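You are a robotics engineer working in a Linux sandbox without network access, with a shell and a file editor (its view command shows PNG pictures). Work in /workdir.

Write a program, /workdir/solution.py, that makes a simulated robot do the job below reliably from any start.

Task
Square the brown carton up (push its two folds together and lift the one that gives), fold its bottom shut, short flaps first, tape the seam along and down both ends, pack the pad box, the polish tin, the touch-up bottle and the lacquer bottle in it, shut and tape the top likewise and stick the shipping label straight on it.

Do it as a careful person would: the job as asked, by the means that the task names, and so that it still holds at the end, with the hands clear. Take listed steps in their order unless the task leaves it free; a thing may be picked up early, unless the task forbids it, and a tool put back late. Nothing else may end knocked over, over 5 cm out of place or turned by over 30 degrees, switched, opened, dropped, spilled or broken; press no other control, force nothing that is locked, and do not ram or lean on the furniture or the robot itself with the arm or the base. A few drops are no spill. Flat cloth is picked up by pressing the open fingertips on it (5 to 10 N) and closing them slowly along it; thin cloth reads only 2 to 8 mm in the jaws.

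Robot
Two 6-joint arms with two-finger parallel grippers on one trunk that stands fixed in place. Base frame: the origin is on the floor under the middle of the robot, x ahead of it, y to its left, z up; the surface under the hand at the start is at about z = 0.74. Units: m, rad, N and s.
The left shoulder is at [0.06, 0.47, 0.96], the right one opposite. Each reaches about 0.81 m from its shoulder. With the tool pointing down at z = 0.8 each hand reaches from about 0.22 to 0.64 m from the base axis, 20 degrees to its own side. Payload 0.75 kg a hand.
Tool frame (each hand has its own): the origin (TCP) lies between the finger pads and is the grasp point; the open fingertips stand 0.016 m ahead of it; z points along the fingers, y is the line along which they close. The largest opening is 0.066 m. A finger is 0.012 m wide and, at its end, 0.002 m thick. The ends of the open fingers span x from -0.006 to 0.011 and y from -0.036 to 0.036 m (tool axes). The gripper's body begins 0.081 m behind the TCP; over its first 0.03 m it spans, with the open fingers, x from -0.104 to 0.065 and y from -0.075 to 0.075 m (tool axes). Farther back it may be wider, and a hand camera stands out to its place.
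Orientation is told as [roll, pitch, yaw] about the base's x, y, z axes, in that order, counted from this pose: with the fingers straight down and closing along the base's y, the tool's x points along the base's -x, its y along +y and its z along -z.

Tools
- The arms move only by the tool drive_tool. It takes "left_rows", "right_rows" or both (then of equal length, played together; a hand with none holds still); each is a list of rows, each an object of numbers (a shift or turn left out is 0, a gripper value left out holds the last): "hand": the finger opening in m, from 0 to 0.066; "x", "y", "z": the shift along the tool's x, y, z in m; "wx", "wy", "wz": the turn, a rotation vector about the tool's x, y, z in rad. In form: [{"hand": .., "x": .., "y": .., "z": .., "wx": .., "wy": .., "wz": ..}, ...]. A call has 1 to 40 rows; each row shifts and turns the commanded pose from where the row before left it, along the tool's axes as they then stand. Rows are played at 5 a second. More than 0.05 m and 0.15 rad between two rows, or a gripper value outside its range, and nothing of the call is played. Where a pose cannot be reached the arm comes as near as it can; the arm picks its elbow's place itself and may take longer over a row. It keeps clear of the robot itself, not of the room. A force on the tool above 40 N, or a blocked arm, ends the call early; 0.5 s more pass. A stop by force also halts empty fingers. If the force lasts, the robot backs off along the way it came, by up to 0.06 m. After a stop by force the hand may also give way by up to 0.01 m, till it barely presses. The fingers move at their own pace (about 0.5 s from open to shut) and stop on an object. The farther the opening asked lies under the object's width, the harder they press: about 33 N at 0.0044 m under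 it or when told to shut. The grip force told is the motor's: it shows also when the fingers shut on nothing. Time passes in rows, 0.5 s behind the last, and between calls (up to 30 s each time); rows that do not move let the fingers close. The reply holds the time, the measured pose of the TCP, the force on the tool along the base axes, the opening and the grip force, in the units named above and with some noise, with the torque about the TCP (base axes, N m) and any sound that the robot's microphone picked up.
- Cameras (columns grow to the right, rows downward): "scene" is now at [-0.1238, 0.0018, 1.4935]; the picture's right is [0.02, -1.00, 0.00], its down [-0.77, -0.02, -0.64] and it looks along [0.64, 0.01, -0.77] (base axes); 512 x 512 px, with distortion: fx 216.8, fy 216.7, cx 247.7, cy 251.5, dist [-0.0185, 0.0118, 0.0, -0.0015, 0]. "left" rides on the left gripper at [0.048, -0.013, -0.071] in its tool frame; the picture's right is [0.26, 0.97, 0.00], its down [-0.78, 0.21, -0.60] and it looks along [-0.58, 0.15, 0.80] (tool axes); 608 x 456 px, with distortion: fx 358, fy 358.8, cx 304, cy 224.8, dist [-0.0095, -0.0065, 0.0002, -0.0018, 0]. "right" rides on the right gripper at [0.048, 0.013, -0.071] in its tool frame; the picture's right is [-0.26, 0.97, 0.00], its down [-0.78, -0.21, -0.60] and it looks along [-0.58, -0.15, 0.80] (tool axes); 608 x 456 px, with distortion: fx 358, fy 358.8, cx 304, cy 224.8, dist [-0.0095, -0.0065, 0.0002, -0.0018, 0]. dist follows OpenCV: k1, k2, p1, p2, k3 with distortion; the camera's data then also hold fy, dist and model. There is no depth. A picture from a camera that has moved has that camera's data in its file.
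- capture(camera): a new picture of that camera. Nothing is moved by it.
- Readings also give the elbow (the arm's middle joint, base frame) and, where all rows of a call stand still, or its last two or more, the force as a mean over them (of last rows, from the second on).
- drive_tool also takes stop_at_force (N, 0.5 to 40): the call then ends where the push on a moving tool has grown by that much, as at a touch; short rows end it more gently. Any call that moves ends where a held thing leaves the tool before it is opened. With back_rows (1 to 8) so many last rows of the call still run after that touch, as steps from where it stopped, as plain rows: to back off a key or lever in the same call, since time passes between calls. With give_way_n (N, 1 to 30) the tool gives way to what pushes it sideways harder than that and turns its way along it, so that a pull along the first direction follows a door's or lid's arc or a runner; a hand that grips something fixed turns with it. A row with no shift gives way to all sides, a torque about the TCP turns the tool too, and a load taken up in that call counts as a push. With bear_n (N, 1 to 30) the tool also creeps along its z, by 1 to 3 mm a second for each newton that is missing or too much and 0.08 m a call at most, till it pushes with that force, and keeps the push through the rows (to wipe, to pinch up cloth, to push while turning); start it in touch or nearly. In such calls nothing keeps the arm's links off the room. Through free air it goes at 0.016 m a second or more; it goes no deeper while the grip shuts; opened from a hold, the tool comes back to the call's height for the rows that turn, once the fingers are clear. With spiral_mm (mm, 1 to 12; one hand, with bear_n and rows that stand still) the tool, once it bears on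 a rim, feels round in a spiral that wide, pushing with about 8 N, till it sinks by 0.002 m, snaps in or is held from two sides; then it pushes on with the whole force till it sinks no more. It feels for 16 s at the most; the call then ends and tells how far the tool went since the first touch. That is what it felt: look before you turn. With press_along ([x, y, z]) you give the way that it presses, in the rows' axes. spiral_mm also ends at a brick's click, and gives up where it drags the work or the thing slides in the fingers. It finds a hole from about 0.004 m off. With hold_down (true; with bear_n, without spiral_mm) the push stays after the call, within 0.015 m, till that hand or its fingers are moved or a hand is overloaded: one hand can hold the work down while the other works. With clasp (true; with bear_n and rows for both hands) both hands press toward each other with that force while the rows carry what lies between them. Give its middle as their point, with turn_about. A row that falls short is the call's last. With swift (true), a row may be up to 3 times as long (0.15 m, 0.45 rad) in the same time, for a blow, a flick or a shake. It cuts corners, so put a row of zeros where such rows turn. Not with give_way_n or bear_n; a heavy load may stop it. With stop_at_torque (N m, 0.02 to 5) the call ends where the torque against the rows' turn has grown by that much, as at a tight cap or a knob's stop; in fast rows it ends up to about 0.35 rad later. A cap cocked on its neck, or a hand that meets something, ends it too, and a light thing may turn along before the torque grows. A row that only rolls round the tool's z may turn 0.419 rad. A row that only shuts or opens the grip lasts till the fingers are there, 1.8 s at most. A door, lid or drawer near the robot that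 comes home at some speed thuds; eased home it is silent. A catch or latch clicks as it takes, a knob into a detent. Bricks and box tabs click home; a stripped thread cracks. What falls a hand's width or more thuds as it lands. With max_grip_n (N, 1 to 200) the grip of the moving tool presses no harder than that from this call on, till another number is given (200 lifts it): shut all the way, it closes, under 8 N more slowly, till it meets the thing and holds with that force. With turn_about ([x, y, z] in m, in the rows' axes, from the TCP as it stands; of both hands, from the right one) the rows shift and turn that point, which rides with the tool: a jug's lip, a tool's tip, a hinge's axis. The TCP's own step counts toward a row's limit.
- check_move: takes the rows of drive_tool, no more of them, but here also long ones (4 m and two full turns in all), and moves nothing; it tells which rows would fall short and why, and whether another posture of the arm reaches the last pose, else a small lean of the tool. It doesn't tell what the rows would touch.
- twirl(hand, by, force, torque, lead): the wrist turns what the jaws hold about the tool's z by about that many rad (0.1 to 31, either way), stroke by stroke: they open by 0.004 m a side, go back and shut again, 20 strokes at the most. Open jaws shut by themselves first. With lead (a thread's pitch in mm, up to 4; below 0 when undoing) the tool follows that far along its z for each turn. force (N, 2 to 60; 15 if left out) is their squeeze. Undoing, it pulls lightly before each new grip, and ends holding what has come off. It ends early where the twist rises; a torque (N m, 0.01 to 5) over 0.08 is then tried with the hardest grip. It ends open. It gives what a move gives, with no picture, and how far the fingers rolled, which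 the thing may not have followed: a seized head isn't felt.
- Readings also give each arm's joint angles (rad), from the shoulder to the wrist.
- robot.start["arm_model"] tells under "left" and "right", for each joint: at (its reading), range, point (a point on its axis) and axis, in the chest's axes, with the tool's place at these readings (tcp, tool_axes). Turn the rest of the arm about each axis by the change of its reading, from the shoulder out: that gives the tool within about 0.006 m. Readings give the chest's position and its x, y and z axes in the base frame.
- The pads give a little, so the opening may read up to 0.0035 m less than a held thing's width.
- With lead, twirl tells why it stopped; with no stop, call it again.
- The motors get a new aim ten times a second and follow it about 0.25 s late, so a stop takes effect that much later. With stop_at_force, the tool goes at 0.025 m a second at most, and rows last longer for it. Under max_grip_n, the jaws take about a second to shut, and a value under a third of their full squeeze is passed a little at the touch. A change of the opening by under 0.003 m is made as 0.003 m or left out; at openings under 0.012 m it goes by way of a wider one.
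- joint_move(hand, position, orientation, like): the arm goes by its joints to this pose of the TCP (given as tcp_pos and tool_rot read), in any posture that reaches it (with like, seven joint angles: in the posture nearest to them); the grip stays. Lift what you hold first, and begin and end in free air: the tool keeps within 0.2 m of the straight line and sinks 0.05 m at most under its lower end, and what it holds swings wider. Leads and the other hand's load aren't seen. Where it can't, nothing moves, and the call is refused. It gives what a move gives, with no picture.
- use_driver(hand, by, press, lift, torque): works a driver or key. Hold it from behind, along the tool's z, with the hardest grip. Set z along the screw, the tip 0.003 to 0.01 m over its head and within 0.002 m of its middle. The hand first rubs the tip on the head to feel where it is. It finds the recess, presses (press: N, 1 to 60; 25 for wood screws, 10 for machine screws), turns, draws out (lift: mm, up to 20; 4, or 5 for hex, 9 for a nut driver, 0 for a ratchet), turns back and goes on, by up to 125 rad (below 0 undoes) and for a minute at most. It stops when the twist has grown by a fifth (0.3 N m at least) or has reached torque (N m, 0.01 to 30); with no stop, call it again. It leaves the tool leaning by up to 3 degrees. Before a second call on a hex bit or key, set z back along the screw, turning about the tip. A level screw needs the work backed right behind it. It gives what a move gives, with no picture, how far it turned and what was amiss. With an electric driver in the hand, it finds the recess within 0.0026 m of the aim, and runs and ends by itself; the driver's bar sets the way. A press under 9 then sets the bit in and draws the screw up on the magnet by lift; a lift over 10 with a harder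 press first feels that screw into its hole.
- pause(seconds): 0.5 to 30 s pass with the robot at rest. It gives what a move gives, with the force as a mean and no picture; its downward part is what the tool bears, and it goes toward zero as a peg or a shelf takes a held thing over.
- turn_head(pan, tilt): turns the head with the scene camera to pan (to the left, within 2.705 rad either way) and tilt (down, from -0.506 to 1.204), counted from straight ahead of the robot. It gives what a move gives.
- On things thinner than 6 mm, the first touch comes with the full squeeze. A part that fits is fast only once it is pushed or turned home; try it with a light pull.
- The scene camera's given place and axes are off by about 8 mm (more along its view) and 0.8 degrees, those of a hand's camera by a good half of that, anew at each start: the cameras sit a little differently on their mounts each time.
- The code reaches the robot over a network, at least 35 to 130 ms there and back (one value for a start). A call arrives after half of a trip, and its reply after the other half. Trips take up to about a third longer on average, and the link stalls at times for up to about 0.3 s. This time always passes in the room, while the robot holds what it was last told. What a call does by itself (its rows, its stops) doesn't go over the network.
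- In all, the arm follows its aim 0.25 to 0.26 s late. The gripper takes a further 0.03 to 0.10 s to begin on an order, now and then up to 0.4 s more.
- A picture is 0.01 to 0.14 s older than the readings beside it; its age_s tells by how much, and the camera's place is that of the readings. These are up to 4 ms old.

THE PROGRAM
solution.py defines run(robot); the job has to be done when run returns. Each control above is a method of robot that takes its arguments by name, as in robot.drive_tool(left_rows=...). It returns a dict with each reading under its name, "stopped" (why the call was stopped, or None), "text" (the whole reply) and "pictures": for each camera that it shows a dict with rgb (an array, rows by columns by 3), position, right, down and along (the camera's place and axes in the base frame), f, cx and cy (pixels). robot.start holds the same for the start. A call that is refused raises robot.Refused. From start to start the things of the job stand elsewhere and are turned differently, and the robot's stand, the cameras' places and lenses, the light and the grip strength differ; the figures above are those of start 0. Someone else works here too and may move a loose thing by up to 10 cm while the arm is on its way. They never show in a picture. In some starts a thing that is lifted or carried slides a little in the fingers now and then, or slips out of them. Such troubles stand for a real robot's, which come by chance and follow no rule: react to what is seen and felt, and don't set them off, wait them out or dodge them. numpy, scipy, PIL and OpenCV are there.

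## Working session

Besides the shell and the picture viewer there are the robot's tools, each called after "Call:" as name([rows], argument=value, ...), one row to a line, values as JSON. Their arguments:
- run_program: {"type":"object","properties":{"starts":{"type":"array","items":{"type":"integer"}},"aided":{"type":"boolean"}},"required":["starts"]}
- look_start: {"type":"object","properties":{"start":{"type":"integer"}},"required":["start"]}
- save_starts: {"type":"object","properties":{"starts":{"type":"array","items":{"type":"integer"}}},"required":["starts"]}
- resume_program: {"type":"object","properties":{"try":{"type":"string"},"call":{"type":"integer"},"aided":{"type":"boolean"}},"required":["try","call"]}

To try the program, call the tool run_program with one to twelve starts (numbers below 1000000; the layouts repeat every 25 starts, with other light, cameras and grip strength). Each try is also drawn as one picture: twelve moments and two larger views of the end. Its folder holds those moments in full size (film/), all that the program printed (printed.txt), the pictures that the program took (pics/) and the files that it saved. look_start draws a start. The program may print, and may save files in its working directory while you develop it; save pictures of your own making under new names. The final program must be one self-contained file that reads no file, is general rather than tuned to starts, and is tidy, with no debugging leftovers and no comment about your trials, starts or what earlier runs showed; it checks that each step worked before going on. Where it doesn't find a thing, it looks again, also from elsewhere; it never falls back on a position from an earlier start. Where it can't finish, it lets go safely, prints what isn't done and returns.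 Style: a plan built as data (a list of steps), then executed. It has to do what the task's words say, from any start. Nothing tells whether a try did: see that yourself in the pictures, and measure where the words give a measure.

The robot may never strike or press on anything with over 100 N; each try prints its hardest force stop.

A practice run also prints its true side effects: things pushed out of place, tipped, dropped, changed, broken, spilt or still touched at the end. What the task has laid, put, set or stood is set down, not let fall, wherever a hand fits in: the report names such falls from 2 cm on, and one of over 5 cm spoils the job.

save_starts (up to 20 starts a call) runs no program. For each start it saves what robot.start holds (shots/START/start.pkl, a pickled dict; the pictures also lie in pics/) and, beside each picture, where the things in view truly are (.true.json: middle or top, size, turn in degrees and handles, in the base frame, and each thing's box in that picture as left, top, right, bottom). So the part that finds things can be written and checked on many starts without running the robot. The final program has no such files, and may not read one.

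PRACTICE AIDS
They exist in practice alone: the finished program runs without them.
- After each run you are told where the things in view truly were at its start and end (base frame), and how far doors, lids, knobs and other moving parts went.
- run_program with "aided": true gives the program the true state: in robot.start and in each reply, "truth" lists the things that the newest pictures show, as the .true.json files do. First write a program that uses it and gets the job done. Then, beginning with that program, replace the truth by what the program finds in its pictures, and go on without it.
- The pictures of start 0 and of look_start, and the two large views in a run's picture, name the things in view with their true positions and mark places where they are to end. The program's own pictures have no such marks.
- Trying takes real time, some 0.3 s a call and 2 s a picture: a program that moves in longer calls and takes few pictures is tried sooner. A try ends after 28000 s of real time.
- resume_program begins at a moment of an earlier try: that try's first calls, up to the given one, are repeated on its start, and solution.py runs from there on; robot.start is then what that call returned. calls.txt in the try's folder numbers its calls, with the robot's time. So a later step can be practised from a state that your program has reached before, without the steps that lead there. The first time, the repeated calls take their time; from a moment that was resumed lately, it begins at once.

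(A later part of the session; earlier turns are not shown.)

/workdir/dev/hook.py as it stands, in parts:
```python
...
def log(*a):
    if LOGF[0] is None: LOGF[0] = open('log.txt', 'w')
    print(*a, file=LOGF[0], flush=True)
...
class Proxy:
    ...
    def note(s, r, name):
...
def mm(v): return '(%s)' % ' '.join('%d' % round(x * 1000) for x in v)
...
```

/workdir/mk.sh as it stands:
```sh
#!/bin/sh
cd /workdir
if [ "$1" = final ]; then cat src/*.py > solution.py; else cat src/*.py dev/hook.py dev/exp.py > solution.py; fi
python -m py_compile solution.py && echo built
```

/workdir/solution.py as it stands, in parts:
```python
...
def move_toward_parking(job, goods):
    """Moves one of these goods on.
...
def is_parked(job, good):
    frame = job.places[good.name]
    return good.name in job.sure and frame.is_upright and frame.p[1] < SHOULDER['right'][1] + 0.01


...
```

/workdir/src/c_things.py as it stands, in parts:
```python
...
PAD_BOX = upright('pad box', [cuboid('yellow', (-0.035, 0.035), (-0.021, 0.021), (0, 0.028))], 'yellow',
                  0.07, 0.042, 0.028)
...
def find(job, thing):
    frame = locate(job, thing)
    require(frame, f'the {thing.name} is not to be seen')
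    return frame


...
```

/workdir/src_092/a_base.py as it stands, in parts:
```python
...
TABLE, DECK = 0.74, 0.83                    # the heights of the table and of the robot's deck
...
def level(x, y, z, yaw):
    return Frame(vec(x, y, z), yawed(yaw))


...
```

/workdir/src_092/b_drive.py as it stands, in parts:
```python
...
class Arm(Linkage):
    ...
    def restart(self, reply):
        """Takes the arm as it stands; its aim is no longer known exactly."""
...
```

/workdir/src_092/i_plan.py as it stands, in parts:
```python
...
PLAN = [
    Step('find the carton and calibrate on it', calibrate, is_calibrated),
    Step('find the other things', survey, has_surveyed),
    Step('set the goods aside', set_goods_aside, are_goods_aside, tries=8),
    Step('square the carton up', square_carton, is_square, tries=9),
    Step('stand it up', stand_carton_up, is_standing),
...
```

Call:
run_program(starts=[110,106,206,212,215,218], aided=true)

```text
start 110: the program ran to its end; ended at 536 s after 287 calls; force stops 0; side effects: none; picture: runs/094_start110/film.png
truly, at the start (base frame, m): brown carton middle [0.363, 0.145, 0.742], turned -90.0 degrees; pad box middle [0.396, -0.124, 0.754], turned 180.0 degrees; brown carton inside top [0.318, 0.145, 0.813], turned -90.0 degrees; polish tin middle [0.572, 0.136, 0.753], turned -1.0 degrees; touch-up bottle middle [0.575, -0.301, 0.777], turned 51.0 degrees; lacquer bottle middle [0.537, -0.132, 0.777], turned -23.0 degrees; shipping label middle [0.576, 0.24, 0.815], turned -90.0 degrees; brown carton left wall middle [0.363, 0.175, 0.748], turned to 2.0 degrees (shut 90.0, open 0.0); brown carton left top flap middle [0.445, 0.175, 0.748], turned to 0.0 degrees (shut 90.0, open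 0.0); red tape gun middle [0.407, 0.384, 0.769], turned 2.0 degrees; brown carton front top flap middle [0.449, 0.145, 0.742], turned to 0.0 degrees (shut 90.0, open 0.0); brown carton left bottom flap middle [0.281, 0.175, 0.748], turned to 0.0 degrees (shut 90.0, open 0.0); brown carton front bottom flap middle [0.277, 0.145, 0.742], turned to 0.0 degrees (shut 90.0, open 0.0); brown carton back wall middle [0.363, 0.005, 0.751], turned to 178.0 degrees (shut 90.0, open 0.0); brown carton back bottom flap middle [0.277, 0.005, 0.751], turned to 0.0 degrees (shut 90.0, open 0.0); label feeder middle [0.614, 0.24, 0.777], turned -90.0 degrees
truly, at the end (base frame, m): brown carton middle [0.372, -0.038, 0.742], turned -93.0 degrees; pad box middle [0.554, -0.502, 0.754], turned 17.0 degrees; polish tin middle [0.42, -0.808, 0.753], turned -162.0 degrees; touch-up bottle middle [0.53, -0.614, 0.777], turned 20.0 degrees; lacquer bottle middle [0.491, -0.716, 0.777], turned -81.0 degrees; shipping label middle [0.576, 0.24, 0.815], turned -90.0 degrees; brown carton back bottom flap middle [0.286, -0.033, 0.885], turned to 0.0 degrees (shut 90.0, open 0.0); brown carton back wall middle [0.372, -0.037, 0.885], turned to 89.8 degrees (shut 90.0, open 0.0); brown carton left bottom flap middle [0.294, 0.068, 0.814], turned to 0.0 degrees (shut 90.0, open 0.0); brown carton right bottom flap middle [0.285, -0.136, 0.814], turned to -0.0 degrees (shut 90.0, open 0.0); brown carton right wall middle [0.367, -0.139, 0.814], turned to 90.2 degrees (shut 90.0, open 0.0); brown carton left wall middle [0.376, 0.064, 0.814], turned to 90.2 degrees (shut 90.0, open 0.0); brown carton back top flap middle [0.458, -0.041, 0.885], turned to 0.0 degrees (shut 90.0, open 0.0); brown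 carton right top flap middle [0.45, -0.143, 0.814], turned to -0.0 degrees (shut 90.0, open 0.0); brown carton left top flap middle [0.459, 0.06, 0.814], turned to 0.3 degrees (shut 90.0, open 0.0); brown carton front bottom flap middle [0.286, -0.034, 0.742], turned to 0.3 degrees (shut 90.0, open 0.0)
truly, parts that move: brown carton left wall turns from 90 (shut) to 0 (open) degrees: 2 at the start, 2 to 133.5 on the way, 90.2 at the end; brown carton left top flap turns from 90 (shut) to 0 (open) degrees: 0 at the start, 0 to 0.3 on the way, 0.3 at the end; brown carton front top flap turns from 90 (shut) to 0 (open) degrees: 0 at the start, 0 to 0 on the way, 0 at the end; brown carton left bottom flap turns from 90 (shut) to 0 (open) degrees: 0 at the start, 0 to 0 on the way, 0 at the end; brown carton front bottom flap turns from 90 (shut) to 0 (open) degrees: 0 at the start, 0 to 0.3 on the way, 0.3 at the end; brown carton back wall turns from 90 (shut) to 0 (open) degrees: 178 at the start, 46.5 to 178 on the way, 89.8 at the end; brown carton back bottom flap turns from 90 (shut) to 0 (open) degrees: 0 at the start, 0 to 0 on the way, 0 at the end; brown carton back top flap turns from 90 (shut) to 0 (open) degrees: 0 at the start, 0 to 0 on the way, 0 at the end
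done

start 106: the program ran to its end; ended at 499 s after 277 calls; force stops 0; side effects: none; picture: runs/094_start106/film.png
truly, at the start (base frame, m): brown carton middle [0.295, 0.073, 0.742], turned -77.0 degrees; pad box middle [0.577, -0.075, 0.754], turned -78.0 degrees; brown carton inside top [0.252, 0.062, 0.813], turned -77.0 degrees; polish tin middle [0.518, -0.169, 0.753], turned 170.0 degrees; touch-up bottle middle [0.585, -0.263, 0.777], turned -125.0 degrees; lacquer bottle middle [0.496, -0.049, 0.777], turned -3.0 degrees; shipping label middle [0.537, 0.104, 0.815], turned -78.0 degrees; brown carton left wall middle [0.288, 0.102, 0.748], turned to 2.0 degrees (shut 90.0, open 0.0); brown carton left top flap middle [0.369, 0.121, 0.748], turned to 0.0 degrees (shut 90.0, open 0.0); brown carton front top flap middle [0.379, 0.093, 0.742], turned to 0.0 degrees (shut 90.0, open 0.0); brown carton left bottom flap middle [0.208, 0.083, 0.748], turned to 0.0 degrees (shut 90.0, open 0.0); brown carton front bottom flap middle [0.211, 0.053, 0.742], turned to 0.0 degrees (shut 90.0, open 0.0); brown carton back wall middle [0.328, -0.063, 0.751], turned to 178.0 degrees (shut 90.0, open 0.0); brown carton back bottom flap middle [0.244, -0.083, 0.751], turned to 0.0 degrees (shut 90.0, open 0.0); brown carton back top flap middle [0.412, -0.043, 0.751], turned to 0.0 degrees (shut 90.0, open 0.0); label feeder middle [0.574, 0.111, 0.777], turned -78.0 degrees
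truly, at the end (base frame, m): brown carton middle [0.363, -0.046, 0.742], turned -91.0 degrees; pad box middle [0.427, -0.807, 0.754], turned -62.0 degrees; polish tin middle [0.552, -0.499, 0.753], turned 151.0 degrees; touch-up bottle middle [0.533, -0.608, 0.777], turned -171.0 degrees; lacquer bottle middle [0.489, -0.712, 0.777], turned -77.0 degrees; shipping label middle [0.537, 0.104, 0.815], turned -78.0 degrees; brown carton back bottom flap middle [0.276, -0.039, 0.885], turned to 0.0 degrees (shut 90.0, open 0.0); brown carton back wall middle [0.363, -0.04, 0.885], turned to 87.7 degrees (shut 90.0, open 0.0); brown carton left bottom flap middle [0.282, 0.06, 0.814], turned to 0.0 degrees (shut 90.0, open 0.0); brown carton right bottom flap middle [0.279, -0.144, 0.814], turned to -0.0 degrees (shut 90.0, open 0.0); brown carton right wall middle [0.361, -0.145, 0.814], turned to 92.3 degrees (shut 90.0, open 0.0); brown carton left wall middle [0.364, 0.059, 0.814], turned to 92.3 degrees (shut 90.0, open 0.0); brown carton back top flap middle [0.449, -0.042, 0.885], turned to 0.0 degrees (shut 90.0, open 0.0); brown carton right top flap middle [0.444, -0.146, 0.814], turned to -0.0 degrees (shut 90.0, open 0.0); brown carton left top flap middle [0.447, 0.057, 0.814], turned to 0.4 degrees (shut 90.0, open 0.0); brown carton front bottom flap middle [0.276, -0.045, 0.742], turned to 0.2 degrees (shut 90.0, open 0.0)
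truly, parts that move: brown carton left wall turns from 90 (shut) to 0 (open) degrees: 2 at the start, 2 to 135 on the way, 92.3 at the end; brown carton left top flap turns from 90 (shut) to 0 (open) degrees: 0 at the start, 0 to 0.4 on the way, 0.4 at the end; brown carton front top flap turns from 90 (shut) to 0 (open) degrees: 0 at the start, 0 to 0 on the way, 0 at the end; brown carton left bottom flap turns from 90 (shut) to 0 (open) degrees: 0 at the start, 0 to 0 on the way, 0 at the end; brown carton front bottom flap turns from 90 (shut) to 0 (open) degrees: 0 at the start, 0 to 0.2 on the way, 0.2 at the end; brown carton back wall turns from 90 (shut) to 0 (open) degrees: 178 at the start, 45 to 178 on the way, 87.7 at the end; brown carton back bottom flap turns from 90 (shut) to 0 (open) degrees: 0 at the start, 0 to 0 on the way, 0 at the end; brown carton back top flap turns from 90 (shut) to 0 (open) degrees: 0 at the start, 0 to 0 on the way, 0 at the end
done

start 206: the program ran to its end; ended at 564 s after 322 calls; force stops 0; side effects: none; picture: runs/094_start206/film.png
truly, at the start (base frame, m): pad box middle [0.577, -0.075, 0.754], turned -78.0 degrees; brown carton inside top [0.252, 0.062, 0.813], turned -77.0 degrees; polish tin middle [0.518, -0.169, 0.753], turned 170.0 degrees; touch-up bottle middle [0.585, -0.263, 0.777], turned -125.0 degrees; lacquer bottle middle [0.496, -0.049, 0.777], turned -3.0 degrees; shipping label middle [0.537, 0.104, 0.815], turned -78.0 degrees; brown carton back wall middle [0.328, -0.063, 0.751], turned to 178.0 degrees (shut 90.0, open 0.0); brown carton back bottom flap middle [0.244, -0.083, 0.751], turned to 0.0 degrees (shut 90.0, open 0.0); brown carton back top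 flap middle [0.412, -0.043, 0.751], turned to 0.0 degrees (shut 90.0, open 0.0); brown carton left wall middle [0.288, 0.102, 0.748], turned to 2.0 degrees (shut 90.0, open 0.0); brown carton front top flap middle [0.379, 0.093, 0.742], turned to 0.0 degrees (shut 90.0, open 0.0); brown carton left bottom flap middle [0.208, 0.083, 0.748], turned to 0.0 degrees (shut 90.0, open 0.0); brown carton left top flap middle [0.369, 0.121, 0.748], turned to 0.0 degrees (shut 90.0, open 0.0); label feeder middle [0.574, 0.111, 0.777], turned -78.0 degrees
truly, at the end (base frame, m): pad box middle [0.427, -0.805, 0.754], turned 138.0 degrees; brown carton inside top [0.252, 0.062, 0.813], turned -77.0 degrees; polish tin middle [0.555, -0.499, 0.753], turned 152.0 degrees; touch-up bottle middle [0.534, -0.61, 0.777], turned -156.0 degrees; lacquer bottle middle [0.492, -0.713, 0.777], turned -77.0 degrees; shipping label middle [0.537, 0.104, 0.815], turned -78.0 degrees; red tape gun middle [0.522, 0.345, 0.769], turned -5.0 degrees; brown carton left top flap middle [0.369, 0.121, 0.748], turned to 0.0 degrees (shut 90.0, open 0.0); brown carton left wall middle [0.288, 0.102, 0.748], turned to 2.0 degrees (shut 90.0, open 0.0)
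truly, parts that move: brown carton back wall turns from 90 (shut) to 0 (open) degrees: 178 at the start, 178 to 178 on the way, 178 at the end; brown carton back bottom flap turns from 90 (shut) to 0 (open) degrees: 0 at the start, 0 to 0 on the way, 0 at the end; brown carton back top flap turns from 90 (shut) to 0 (open) degrees: 0 at the start, 0 to 0 on the way, 0 at the end; brown carton left wall turns from 90 (shut) to 0 (open) degrees: 2 at the start, 2 to 2 on the way, 2 at the end; brown carton front top flap turns from 90 (shut) to 0 (open) degrees: 0 at the start, 0 to 0 on the way, 0 at the end; brown carton left bottom flap turns from 90 (shut) to 0 (open) degrees: 0 at the start, 0 to 0 on the way, 0 at the end; brown carton left top flap turns from 90 (shut) to 0 (open) degrees: 0 at the start, 0 to 0 on the way, 0 at the end; brown carton front bottom flap turns from 90 (shut) to 0 (open) degrees: 0 at the start, 0 to 0 on the way, 0 at the end
done

start 212: the program ran to its end; ended at 316 s after 191 calls; force stops 0; side effects: polish tin was let fall 4 cm into its place; picture: runs/094_start212/film.png
truly, at the start (base frame, m): pad box middle [0.559, -0.085, 0.754], turned 87.0 degrees; brown carton inside top [0.286, 0.036, 0.813], turned -86.0 degrees; polish tin middle [0.44, -0.283, 0.753], turned 48.0 degrees; touch-up bottle middle [0.603, -0.197, 0.777], turned -90.0 degrees; lacquer bottle middle [0.538, -0.289, 0.777], turned -31.0 degrees; shipping label middle [0.618, 0.186, 0.815], turned -90.0 degrees; brown carton left wall middle [0.329, 0.068, 0.748], turned to 2.0 degrees (shut 90.0, open 0.0); brown carton left top flap middle [0.411, 0.074, 0.748], turned to 0.0 degrees (shut 90.0, open 0.0); brown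 carton left bottom flap middle [0.247, 0.063, 0.748], turned to 0.0 degrees (shut 90.0, open 0.0); brown carton front top flap middle [0.417, 0.044, 0.742], turned to 0.0 degrees (shut 90.0, open 0.0); brown carton front bottom flap middle [0.245, 0.033, 0.742], turned to 0.0 degrees (shut 90.0, open 0.0); brown carton back wall middle [0.34, -0.101, 0.751], turned to 178.0 degrees (shut 90.0, open 0.0); brown carton back top flap middle [0.426, -0.096, 0.751], turned to 0.0 degrees (shut 90.0, open 0.0); brown carton back bottom flap middle [0.253, -0.107, 0.751], turned to 0.0 degrees (shut 90.0, open 0.0); red tape gun middle [0.424, 0.304, 0.769], turned 4.0 degrees; label feeder middle [0.656, 0.186, 0.777], turned -90.0 degrees
truly, at the end (base frame, m): brown carton middle [0.331, 0.038, 0.742], turned -86.0 degrees; pad box middle [0.623, -0.444, 0.761], turned 157.0 degrees; brown carton inside top [0.286, 0.036, 0.813], turned -86.0 degrees; polish tin middle [0.434, -0.281, 0.753], turned 49.0 degrees; touch-up bottle middle [0.603, -0.197, 0.777], turned -90.0 degrees; lacquer bottle middle [0.538, -0.289, 0.777], turned -31.0 degrees; shipping label middle [0.618, 0.186, 0.815], turned -90.0 degrees; brown carton right top flap middle [0.424, -0.126, 0.744], turned to -0.0 degrees (shut 90.0, open 0.0); brown carton right wall middle [0.341, -0.132, 0.744], turned to 2.0 degrees (shut 90.0, open 0.0); brown carton back top flap middle [0.426, -0.096, 0.751], turned to 0.0 degrees (shut 90.0, open 0.0); brown carton back wall middle [0.34, -0.101, 0.751], turned to 178.0 degrees (shut 90.0, open 0.0); brown carton back bottom flap middle [0.253, -0.107, 0.751], turned to 0.0 degrees (shut 90.0, open 0.0); brown carton front top flap middle [0.417, 0.044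, 0.742], turned to 0.0 degrees (shut 90.0, open 0.0); red tape gun middle [0.424, 0.304, 0.769], turned 4.0 degrees; brown carton left top flap middle [0.411, 0.074, 0.748], turned to 0.0 degrees (shut 90.0, open 0.0); brown carton left wall middle [0.329, 0.068, 0.748], turned to 2.0 degrees (shut 90.0, open 0.0)
truly, parts that move: brown carton left wall turns from 90 (shut) to 0 (open) degrees: 2 at the start, 2 to 2 on the way, 2 at the end; brown carton left top flap turns from 90 (shut) to 0 (open) degrees: 0 at the start, 0 to 0 on the way, 0 at the end; brown carton left bottom flap turns from 90 (shut) to 0 (open) degrees: 0 at the start, 0 to 0 on the way, 0 at the end; brown carton front top flap turns from 90 (shut) to 0 (open) degrees: 0 at the start, 0 to 0 on the way, 0 at the end; brown carton front bottom flap turns from 90 (shut) to 0 (open) degrees: 0 at the start, 0 to 0 on the way, 0 at the end; brown carton back wall turns from 90 (shut) to 0 (open) degrees: 178 at the start, 178 to 178 on the way, 178 at the end; brown carton back top flap turns from 90 (shut) to 0 (open) degrees: 0 at the start, 0 to 0 on the way, 0 at the end; brown carton back bottom flap turns from 90 (shut) to 0 (open) degrees: 0 at the start, 0 to 0 on the way, 0 at the end
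Trying to set the goods aside: stopped in row 1 (right hand): the held thing left the tool; the commanded pose is now the measured one.
Not done: set the goods aside

start 215: the program ran to its end; ended at 406 s after 222 calls; force stops 0; side effects: none; picture: runs/094_start215/film.png
truly, at the start (base frame, m): brown carton middle [0.413, 0.122, 0.742], turned -91.0 degrees; pad box middle [0.618, -0.121, 0.754], turned -173.0 degrees; brown carton inside top [0.368, 0.123, 0.813], turned -91.0 degrees; polish tin middle [0.655, -0.19, 0.753], turned 7.0 degrees; touch-up bottle middle [0.573, 0.024, 0.777], turned -15.0 degrees; lacquer bottle middle [0.484, -0.183, 0.777], turned 155.0 degrees; shipping label middle [0.626, 0.24, 0.815], turned -90.0 degrees; brown carton left bottom flap middle [0.331, 0.154, 0.748], turned to 0.0 degrees (shut 90.0, open 0.0); brown carton left wall middle [0.413, 0.153, 0.748], turned to 2.0 degrees (shut 90.0, open 0.0); brown carton front bottom flap middle [0.326, 0.124, 0.742], turned to 0.0 degrees (shut 90.0, open 0.0); brown carton left top flap middle [0.496, 0.152, 0.748], turned to 0.0 degrees (shut 90.0, open 0.0); brown carton front top flap middle [0.499, 0.121, 0.742], turned to 0.0 degrees (shut 90.0, open 0.0); red tape gun middle [0.457, 0.384, 0.769], turned 2.0 degrees; brown carton back bottom flap middle [0.325, -0.016, 0.751], turned to 0.0 degrees (shut 90.0, open 0.0); brown carton back wall middle [0.411, -0.017, 0.751], turned to 178.0 degrees (shut 90.0, open 0.0); brown carton back top flap middle [0.497, -0.018, 0.751], turned to 0.0 degrees (shut 90.0, open 0.0)
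truly, at the end (base frame, m): pad box middle [0.566, -0.497, 0.754], turned 177.0 degrees; brown carton inside top [0.368, 0.123, 0.813], turned -91.0 degrees; polish tin middle [0.655, -0.19, 0.753], turned 7.0 degrees; touch-up bottle middle [0.573, 0.024, 0.777], turned -15.0 degrees; lacquer bottle middle [0.484, -0.183, 0.777], turned 155.0 degrees; shipping label middle [0.626, 0.24, 0.815], turned -90.0 degrees; red tape gun middle [0.457, 0.384, 0.769], turned 2.0 degrees; brown carton left bottom flap middle [0.331, 0.154, 0.748], turned to 0.0 degrees (shut 90.0, open 0.0); brown carton left wall middle [0.413, 0.153, 0.748], turned to 2.0 degrees (shut 90.0, open 0.0); brown carton front bottom flap middle [0.326, 0.124, 0.742], turned to 0.0 degrees (shut 90.0, open 0.0)
truly, parts that move: brown carton left bottom flap turns from 90 (shut) to 0 (open) degrees: 0 at the start, 0 to 0 on the way, 0 at the end; brown carton left wall turns from 90 (shut) to 0 (open) degrees: 2 at the start, 2 to 2 on the way, 2 at the end; brown carton front bottom flap turns from 90 (shut) to 0 (open) degrees: 0 at the start, 0 to 0 on the way, 0 at the end; brown carton left top flap turns from 90 (shut) to 0 (open) degrees: 0 at the start, 0 to 0 on the way, 0 at the end; brown carton front top flap turns from 90 (shut) to 0 (open) degrees: 0 at the start, 0 to 0 on the way, 0 at the end; brown carton back bottom flap turns from 90 (shut) to 0 (open) degrees: 0 at the start, 0 to 0 on the way, 0 at the end; brown carton back wall turns from 90 (shut) to 0 (open) degrees: 178 at the start, 178 to 178 on the way, 178 at the end; brown carton back top flap turns from 90 (shut) to 0 (open) degrees: 0 at the start, 0 to 0 on the way, 0 at the end
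Trying to set the goods aside: the pad box is not where it was.
Not done: set the goods aside

start 218: the program ran to its end; ended at 471 s after 264 calls; force stops 0; side effects: none; picture: runs/094_start218/film.png
truly, at the start (base frame, m): brown carton middle [0.302, 0.035, 0.742], turned -77.0 degrees; pad box middle [0.356, -0.309, 0.754], turned -85.0 degrees; brown carton inside top [0.258, 0.024, 0.813], turned -77.0 degrees; polish tin middle [0.537, -0.149, 0.753], turned 80.0 degrees; touch-up bottle middle [0.459, -0.228, 0.777], turned 57.0 degrees; lacquer bottle middle [0.53, -0.315, 0.777], turned 167.0 degrees; shipping label middle [0.514, 0.107, 0.815], turned -50.0 degrees; brown carton right top flap middle [0.421, -0.112, 0.744], turned to -0.0 degrees (shut 90.0, open 0.0); brown carton left wall middle [0.295, 0.064, 0.748], turned to 2.0 degrees (shut 90.0, open 0.0); brown carton back wall middle [0.333, -0.102, 0.751], turned to 178.0 degrees (shut 90.0, open 0.0); brown carton back top flap middle [0.417, -0.082, 0.751], turned to 0.0 degrees (shut 90.0, open 0.0); brown carton left bottom flap middle [0.214, 0.045, 0.748], turned to 0.0 degrees (shut 90.0, open 0.0); brown carton left top flap middle [0.375, 0.083, 0.748], turned to 0.0 degrees (shut 90.0, open 0.0); brown carton front bottom flap middle [0.217, 0.015, 0.742], turned to 0.0 degrees (shut 90.0, open 0.0); brown carton front top flap middle [0.386, 0.054, 0.742], turned to 0.0 degrees (shut 90.0, open 0.0); brown carton back bottom flap middle [0.249, -0.121, 0.751], turned to 0.0 degrees (shut 90.0, open 0.0)
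truly, at the end (base frame, m): pad box middle [0.649, -0.45, 0.761], turned 160.0 degrees; brown carton inside top [0.258, 0.024, 0.813], turned -77.0 degrees; polish tin middle [0.486, -0.713, 0.753], turned 28.0 degrees; touch-up bottle middle [0.551, -0.496, 0.777], turned 24.0 degrees; lacquer bottle middle [0.531, -0.607, 0.777], turned 136.0 degrees; shipping label middle [0.514, 0.107, 0.815], turned -50.0 degrees; red tape gun middle [0.456, 0.33, 0.769], turned 7.0 degrees
truly, parts that move: brown carton right top flap turns from 90 (shut) to 0 (open) degrees: -0 at the start, -0 to -0 on the way, -0 at the end; brown carton left wall turns from 90 (shut) to 0 (open) degrees: 2 at the start, 2 to 2 on the way, 2 at the end; brown carton back wall turns from 90 (shut) to 0 (open) degrees: 178 at the start, 178 to 178 on the way, 178 at the end; brown carton back top flap turns from 90 (shut) to 0 (open) degrees: 0 at the start, 0 to 0 on the way, 0 at the end; brown carton left bottom flap turns from 90 (shut) to 0 (open) degrees: 0 at the start, 0 to 0 on the way, 0 at the end; brown carton left top flap turns from 90 (shut) to 0 (open) degrees: 0 at the start, 0 to 0 on the way, 0 at the end; brown carton front bottom flap turns from 90 (shut) to 0 (open) degrees: 0 at the start, 0 to 0 on the way, 0 at the end; brown carton front top flap turns from 90 (shut) to 0 (open) degrees: 0 at the start, 0 to 0 on the way, 0 at the end
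Trying to set the goods aside: the pad box is out of reach.
Not done: set the goods aside
```

```bash
cd /workdir && for s in 206 212 215 218; do echo "=== $s"; awk '/## set the goods/{p=1} p' runs/094_start$s/log.txt | grep -E 'LAY|KNOCK|recover|SHOVE|FAIL|carry |MOVED|confirm<shove' | grep -v 'confirm<carry' | cut -c1-190; done; grep -h " feel " runs/094_start1*/log.txt | cut -c1-250
```

```text
=== 206
   carry pad box right lean 18 (579 -71 740) -> (559 -496 740)
   LAY pad box 48 0 (550 -415 775) 300
   KNOCK pad box 35.00000000000001
   MOVED #174-175 pad_box [0.556, -0.428, 0.775] 43.0 -> [0.59, -0.402, 0.775] 41.0 tilt 90 knock<aside<action
   KNOCK pad box 40.45227649512586
   MOVED #184-185 pad_box [0.59, -0.402, 0.775] 41.0 -> [0.622, -0.372, 0.775] -47.0 tilt 90 knock<aside<action
   KNOCK pad box -139.31026607290374
   MOVED #194-195 pad_box [0.622, -0.372, 0.775] -47.0 -> [0.581, -0.409, 0.775] -125.0 tilt 90 knock<aside<action
   KNOCK pad box 41.46741344769396
   MOVED #204-205 pad_box [0.581, -0.409, 0.775] -125.0 -> [0.614, -0.381, 0.775] 26.0 tilt 90 knock<aside<action
   ---- recover #214 c51
   carry polish tin right lean 9 (521 -165 740) -> (559 -496 740)
   carry touch-up bottle right lean 9 (587 -259 740) -> (541 -608 740)
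   carry lacquer bottle right lean 9 (497 -46 740) -> (497 -712 740)
   carry pad box right lean 90 (607 -367 775) -> (446 -805 775)
   carry pad box right lean 50 (444 -810 775) -> (432 -805 740)
=== 212
   LAY pad box 40 0 (564 -414 775) 240
   KNOCK pad box -25.00000000000003
   MOVED #150-151 pad_box [0.564, -0.418, 0.775] 168.0 -> [0.623, -0.444, 0.761] 157.0 tilt 90 knock<aside<action
   ---- recover #172 c47
   carry polish tin right lean 9 (438 -288 740) -> (541 -608 740)
   FAIL #187 c50 stopped in row 1 (right hand): the held thing left the tool; the commanded pose is now the measured one @ aside>set_goods_aside>move_toward_parking>carry>carry>set_good>trav
   FAIL check #191 c50
=== 215
   LAY pad box 48 0 (566 -438 775) 120
   KNOCK pad box -145.0
   MOVED #150-151 pad_box [0.561, -0.428, 0.775] -63.0 -> [0.52, -0.459, 0.775] -151.0 tilt 90 knock<aside<action
   KNOCK pad box 38.246894545572076
   MOVED #160-161 pad_box [0.52, -0.459, 0.775] -151.0 -> [0.555, -0.432, 0.775] -140.0 tilt 90 knock<aside<action
   KNOCK pad box -139.21188390330673
   MOVED #171-172 pad_box [0.555, -0.432, 0.775] -140.0 -> [0.518, -0.466, 0.775] 34.0 tilt 90 knock<aside<action
   KNOCK pad box 42.5878732061993
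   MOVED #181-182 pad_box [0.518, -0.466, 0.775] 34.0 -> [0.551, -0.436, 0.775] -89.0 tilt 90 knock<aside<action
   ---- recover #190 c49
   carry pad box right lean 50 (559 -446 775) -> (559 -496 740)
   FAIL #220 c53 the pad box is not where it was @ aside>set_goods_aside>move_toward_parking>carry>carry>confirm
   FAIL check #222 c53
=== 218
   LAY pad box 48 180 (568 -417 775) 220
   KNOCK pad box 135.0
   MOVED #143-144 pad_box [0.55, -0.429, 0.775] -36.0 -> [0.516, -0.392, 0.775] 44.0 tilt 90 knock<aside<action
   KNOCK pad box -48.85673997170283
   MOVED #154-155 pad_box [0.516, -0.392, 0.775] 44.0 -> [0.553, -0.409, 0.775] 151.0 tilt 90 knock<aside<action
   KNOCK pad box -28.202221384483504
   MOVED #164-165 pad_box [0.553, -0.409, 0.775] 151.0 -> [0.592, -0.429, 0.775] 159.0 tilt 90 knock<aside<action
   KNOCK pad box -20.33282720153223
   MOVED #174-175 pad_box [0.592, -0.429, 0.775] 159.0 -> [0.649, -0.45, 0.761] 160.0 tilt 90 knock<aside<action
   ---- recover #195 c53
   carry touch-up bottle right lean 9 (466 -227 740) -> (559 -496 740)
   carry lacquer bottle right lean 9 (538 -314 740) -> (541 -608 740)
   carry polish tin right lean 9 (545 -148 740) -> (497 -712 740)
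   FAIL #262 c61 the pad box is out of reach @ aside>set_goods_aside>move_toward_parking
   FAIL check #264 c61
    feel ['left', 'right'] (-1 1 -1) (-1 0 1) {'left': 0.0, 'right': 0.0} [-0.5, -0.1, 4.4] [-1.7, -1.4, 11.2]
    feel ['left', 'right'] (-1 0 1) (-1 0 3) {'left': np.float64(-0.000627832517663296), 'right': np.float64(0.0009542956814488912)} [-2.1, 2.5, 8.4] [-3.3, -4.3, 21.2]
    feel ['left', 'right'] (-1 0 3) (0 0 5) {'left': np.float64(-0.000815169606061204), 'right': np.float64(0.0009548362921614224)} [-3.6, 4.1, 12.1] [-6.3, -5.3, 24.7]
    feel ['left'] (-1 0 5) (0 0 5) {'left': np.float64(-0.0009257639680708661), 'right': np.float64(0.0009559599631929795)} [-4.9, 7.0, 15.8] [-6.4, -6.2, 24.2]
    feel ['left', 'right'] (0 1 0) (-1 0 0) {'left': np.float64(-0.0009203484051531988), 'right': np.float64(0.0009559599631929795)} [5.0, -7.1, -7.5] [3.9, 3.1, -9.3]
    feel ['left', 'right'] (0 0 1) (-1 0 4) {'left': 0.0, 'right': 0.0} [0.6, -0.1, 4.4] [-4.1, -4.8, 19.7]
    feel ['left'] (1 1 1) (-1 0 4) {'left': np.float64(0.001190319967842246), 'right': np.float64(0.0037670497589774588)} [0.6, 0.3, 4.9] [-5.3, -5.7, 19.6]
    feel ['left'] (1 1 3) (-1 0 4) {'left': np.float64(-0.000509851220636624), 'right': np.float64(0.0037670497589774588)} [-3.6, 5.3, 10.1] [-4.8, -4.5, 19.3]
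    feel ['left'] (1 1 5) (-1 0 4) {'left': np.float64(-0.0007057171726732002), 'right': np.float64(0.0037670497589774588)} [-5.7, 6.8, 12.3] [-4.5, -4.8, 19.3]
    feel ['left', 'right'] (1 1 1) (-1 0 1) {'left': np.float64(-0.0007055070118379084), 'right': np.float64(0.0037670497589774588)} [8.4, -9.0, -7.5] [3.8, 2.4, -8.2]
```

```bash
cd /workdir && cat > dev/exp.py <<'EOF'
TRIES = 1
UNTIL = 'set the goods aside'
RESUME = (93, 206, 125)
def aside(job):
    job.body.reply = job.body.robot.start
    for a in job.body.arms.values(): a.restart(job.body.reply)
    job.note(PAD_BOX, level(.54, -.45, TABLE, 0)); find(job, PAD_BOX)
    for _ in range(3):
        if not is_parked(job, PAD_BOX): move_toward_parking(job, [PAD_BOX])
PLAN[2] = PLAN[2]._replace(action=aside)
_shove = shove
def shove(job, good, side, ways):
    log('   SHOVE', good.name, side, mm(ways[0].p), mm(ways[-1].p), 'lean %d' % np.degrees(np.arccos(-ways[0].R[2, 2]))); _shove(job, good, side, ways)
EOF
./mk.sh
```

```text
built
```

Call:
resume_program(try="093_start206", call=176, aided=true)

```text
start 206: the program ran to its end; ended at 376 s after 44 calls; force stops 0; side effects: none; picture: runs/095_start206/film.png
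truly, at the start (base frame, m): pad box middle [0.577, -0.075, 0.754], turned -78.0 degrees; brown carton inside top [0.252, 0.062, 0.813], turned -77.0 degrees; polish tin middle [0.518, -0.169, 0.753], turned 170.0 degrees; touch-up bottle middle [0.585, -0.263, 0.777], turned -125.0 degrees; lacquer bottle middle [0.496, -0.049, 0.777], turned -3.0 degrees; shipping label middle [0.537, 0.104, 0.815], turned -78.0 degrees; brown carton back wall middle [0.328, -0.063, 0.751], turned to 178.0 degrees (shut 90.0, open 0.0); brown carton back bottom flap middle [0.244, -0.083, 0.751], turned to 0.0 degrees (shut 90.0, open 0.0); brown carton back top flap middle [0.412, -0.043, 0.751], turned to 0.0 degrees (shut 90.0, open 0.0); brown carton left wall middle [0.288, 0.102, 0.748], turned to 2.0 degrees (shut 90.0, open 0.0); brown carton front top flap middle [0.379, 0.093, 0.742], turned to 0.0 degrees (shut 90.0, open 0.0); brown carton left bottom flap middle [0.208, 0.083, 0.748], turned to 0.0 degrees (shut 90.0, open 0.0); brown carton left top flap middle [0.369, 0.121, 0.748], turned to 0.0 degrees (shut 90.0, open 0.0); label feeder middle [0.574, 0.111, 0.777], turned -78.0 degrees
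truly, at the end (base frame, m): pad box middle [0.475, -0.433, 0.761], turned 74.0 degrees; brown carton inside top [0.252, 0.062, 0.813], turned -77.0 degrees; polish tin middle [0.518, -0.169, 0.753], turned 170.0 degrees; touch-up bottle middle [0.585, -0.263, 0.777], turned -125.0 degrees; lacquer bottle middle [0.496, -0.049, 0.777], turned -3.0 degrees; shipping label middle [0.537, 0.104, 0.815], turned -78.0 degrees; red tape gun middle [0.522, 0.345, 0.769], turned -5.0 degrees; brown carton left top flap middle [0.369, 0.121, 0.748], turned to 0.0 degrees (shut 90.0, open 0.0); brown carton left wall middle [0.288, 0.102, 0.748], turned to 2.0 degrees (shut 90.0, open 0.0)
truly, parts that move: brown carton back wall turns from 90 (shut) to 0 (open) degrees: 178 at the start, 178 to 178 on the way, 178 at the end; brown carton back bottom flap turns from 90 (shut) to 0 (open) degrees: 0 at the start, 0 to 0 on the way, 0 at the end; brown carton back top flap turns from 90 (shut) to 0 (open) degrees: 0 at the start, 0 to 0 on the way, 0 at the end; brown carton left wall turns from 90 (shut) to 0 (open) degrees: 2 at the start, 2 to 2 on the way, 2 at the end; brown carton front top flap turns from 90 (shut) to 0 (open) degrees: 0 at the start, 0 to 0 on the way, 0 at the end; brown carton left bottom flap turns from 90 (shut) to 0 (open) degrees: 0 at the start, 0 to 0 on the way, 0 at the end; brown carton left top flap turns from 90 (shut) to 0 (open) degrees: 0 at the start, 0 to 0 on the way, 0 at the end
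Not done: set the goods aside
```

```bash
cd /workdir; cut -c1-200 runs/095_start206/log.txt | grep -E 'SHOVE|MOVED|FAIL|carry'; diff <(cat src_092/*.py) <(cat src/*.py) | head -220
```

```text
   SHOVE pad box right (576 -460 781) (537 -448 799) lean 9
   MOVED #137-138 pad_box [0.54, -0.453, 0.761] 74.0 -> [0.519, -0.446, 0.761] 73.0 tilt 90 shove<shove<move_toward_parking
   SHOVE pad box right (555 -454 781) (516 -442 799) lean 9
   MOVED #149-150 pad_box [0.519, -0.446, 0.761] 73.0 -> [0.497, -0.44, 0.761] 73.0 tilt 90 shove<shove<move_toward_parking
   SHOVE pad box right (533 -447 781) (494 -435 799) lean 9
   MOVED #161-162 pad_box [0.497, -0.44, 0.761] 73.0 -> [0.475, -0.433, 0.761] 74.0 tilt 90 shove<shove<move_toward_parking
   FAIL check #169 c11
1049,1050c1049,1050
< # and it takes up `spans`. A good's frame lies in the middle of its underside.
< Thing = namedtuple('Thing', 'name shape colour spot size z turns spans')
---
> # and it takes up `spans`. A good's frame lies in the middle of its underside, and `fallen` tells how it may lie over.
> Thing = namedtuple('Thing', 'name shape colour spot size z turns spans fallen', defaults=((),))
1054c1054,1057
<     turns = range(0, 180, 10 if length > width else 180)
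---
>     turns, fallen = (0,), [Frame(vec(-height / 2, 0, length / 2), turn_about((0, 1, 0), 90))]
>     if length > width:
>         turns = range(0, 180, 10)
>         fallen.append(Frame(vec(0, height / 2, width / 2), turn_about((1, 0, 0), 90)))
1056c1059
<                  [((-length / 2, length / 2), (-width / 2, width / 2), (0, height))])
---
>                  [((-length / 2, length / 2), (-width / 2, width / 2), (0, height))], fallen)
1077,1078c1080
< BOTTLES = (TOUCH_UP, LACQUER)
< TOPPLED = Frame(vec(-0.037, 0, 0.0148), turn_about((0, 1, 0), 90))      # a bottle's frame as it lies on its side
---
> ALL_ROUND = range(0, 360, 12)
1127c1129
<     Round things are tried all over the table, the others round the patches of their colour, and so are fallen bottles.
---
>     Round things are tried all over the table, the others round the patches of their colour, and so are fallen goods.
1152,1154c1154,1157
<     if thing in BOTTLES and thing.name in job.places:
<         seeds = [p for colour in (thing.colour, 'dark') for p in patches(colour, 0.02, TOPPLED.p[2], 6)]
<         options += tried(TOPPLED, seeds, 0.036, range(0, 360, 12))
---
>     for rest in thing.fallen if thing.name in job.places else ():
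>         colours = dict.fromkeys(part.colour for part in thing.shape)
>         seeds = [p for colour in colours for p in patches(colour, 0.7 * thing.size, rest.p[2], 3 * len(colours))]
>         options += tried(rest, seeds, 0.036, ALL_ROUND)
1163,1164c1166,1167
< def measure(thing, views, guess, radius, turns=(0,)):
<     """A thing's place at a guess or within `radius` of it, if the views bear it out; else None."""
---
> def sighting(thing, views, guess, radius, turns):
>     """How well the views bear a thing out at a guess or within `radius` of it, and its place there."""
1174c1177,1181
<     support, frame = max(fitted(centre), fitted(best), key=lambda option: option[0])
---
>     return max(fitted(centre), fitted(best), key=lambda option: option[0])
> 
> 
> def surest(*sightings):
>     support, frame = max(sightings, key=lambda option: option[0])
1177a1185,1196
> def measure(thing, views, guess, radius, turns=(0,)):
>     """A thing's place near a guess, if the views bear it out; else None."""
>     return surest(sighting(thing, views, guess, radius, turns))
> 
> 
> def measure_good(good, views, footing, radius):
>     """A good's place near this footing, whether it stands or has fallen over; or None."""
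>     standing = sighting(good, views, footing, radius, good.turns)
>     rests = good.fallen if standing[0] < 0.8 else ()
>     return surest(standing, *(sighting(good, views, footing * rest, radius, ALL_ROUND) for rest in rests))
> 
> 
1189,1191c1208,1211
<     views = views_of(job, guess.at(*thing.spot), 0.2 + thing.size)
<     if thing in GOODS and guess.is_upright:
<         return measure(thing, views, job.footing(thing, guess.p), 0.035, thing.turns)
---
>     spot = guess.at(*thing.spot)
>     views = views_of(job, spot, 0.2 + thing.size)
>     if thing in GOODS:
>         return measure_good(thing, views, job.footing(thing, spot), 0.035)
1463,1465c1483,1487
<     body.sweep(SIDES, lowered, [(0.01,), (-0.004,)], step=0.003)
<     job.table_errors.update({side: body.miss(side)[2] - 0.004 for side in SIDES})
<     body.sweep(SIDES, lowered, [(-0.004,), (0.008,)], step=0.003)
---
>     for height in np.linspace(0, -0.008, 5):
>         if free := [side for side in SIDES if height == 0 or body.miss(side)[2] < 0.0035]:
>             body.glide({side: lowered(side, height) for side in free}, step=0.003)
>             job.table_errors.update({side: height + body.miss(side)[2] for side in free})
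>     body.glide({side: lowered(side, 0.008) for side in SIDES}, step=0.003)
2142c2164
<     """The free places beside the right arm. The pad box, or a fallen bottle's foot, is to point away from it."""
---
>     """The free places beside the right arm. The pad box, or a fallen good's foot, is to point away from it."""
2144,2146c2166
<     if rest is TOPPLED:
<         turns = range(140, 221, 20)
<     else:
---
>     if rest is BASE:
2147a2168,2169
>     else:
>         turns = range(140, 221, 20)
2157c2179
<         leans = (50, -50) if rest is TOPPLED else (30,)
---
>         leans = (30,) if rest is BASE else (50, -50)
2165a2188,2198
> def shoves(job, good):
>     """Where, which way and how far to push a good: over, if it stands on its long side; else toward a shoulder."""
>     frame = job.places[good.name]
>     foot = job.footing(good, frame.at(*good.spot)).p
>     if abs(frame.R[2, 1]) > 0.9:
>         for way in (1, -1):
>             yield foot + UP * 0.043, unit(way * frame.R[:, 2] + 0.45 * UP), 0.045
>     for length, side, swerve in itertools.product((0.07, 0.045), SIDES[::-1], (0, -25, 25, -50, 50)):
>         yield foot + UP * 0.011, heading(azimuth_of(SHOULDER[side] - foot) + swerve), length
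> 
> 
2167,2168c2200,2201
<     """An arm, and the ways on which its shut fingers can push a good toward a shoulder; or None."""
<     body, middle = job.body, job.footing(good, job.places[good.name].at(*good.spot)).p + UP * 0.011
---
>     """An arm, and the ways on which its shut fingers can push a good; or None."""
>     body = job.body
2170,2172c2203
<     options = itertools.product((0.07, 0.045), SIDES[::-1], (0, -25, 25, -50, 50), SIDES, range(10, 55, 4))
<     for length, target, swerve, side, lean in options:
<         push = heading(azimuth_of(SHOULDER[target] - middle) + swerve)
---
>     for (middle, push, length), side, lean in itertools.product(shoves(job, good), SIDES, range(10, 55, 4)):
2250c2281
<     What the right arm cannot reach, the left one hands on by way of the flat carton. A fallen bottle that cannot be
---
>     What the right arm cannot reach, the left one hands on by way of the flat carton. A fallen good that cannot be
2253,2255c2284,2287
<     carries = (plan_carry(job, side, good, goals(job, good, rest))
<                for rest in (BASE, TOPPLED) for side, goals in (('right', parking_goals), ('left', relay_goals))
<                for good in goods if rest is BASE or not job.places[good.name].is_upright)
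---
>     standing = [(good, BASE) for good in goods]
>     lying = [(good, good.fallen[0]) for good in goods if not job.places[good.name].is_upright]
>     carries = (plan_carry(job, side, good, goals(job, good, rest)) for wishes in (standing, lying)
>                for side, goals in (('right', parking_goals), ('left', relay_goals)) for good, rest in wishes)
2325,2329c2357,2358
<         for along in (-0.06, 0, 0.06):
<             near = floor * level(along, 0, 0, 0)
<             if (measure(good, views, near, 0.055, good.turns)
<                     or (good in BOTTLES and measure(good, views, near * TOPPLED, 0.055, range(0, 360, 12)))):
<                 return True
---
>         if any(measure_good(good, views, floor * level(along, 0, 0, 0), 0.055) for along in (-0.06, 0, 0.06)):
>             return True
```

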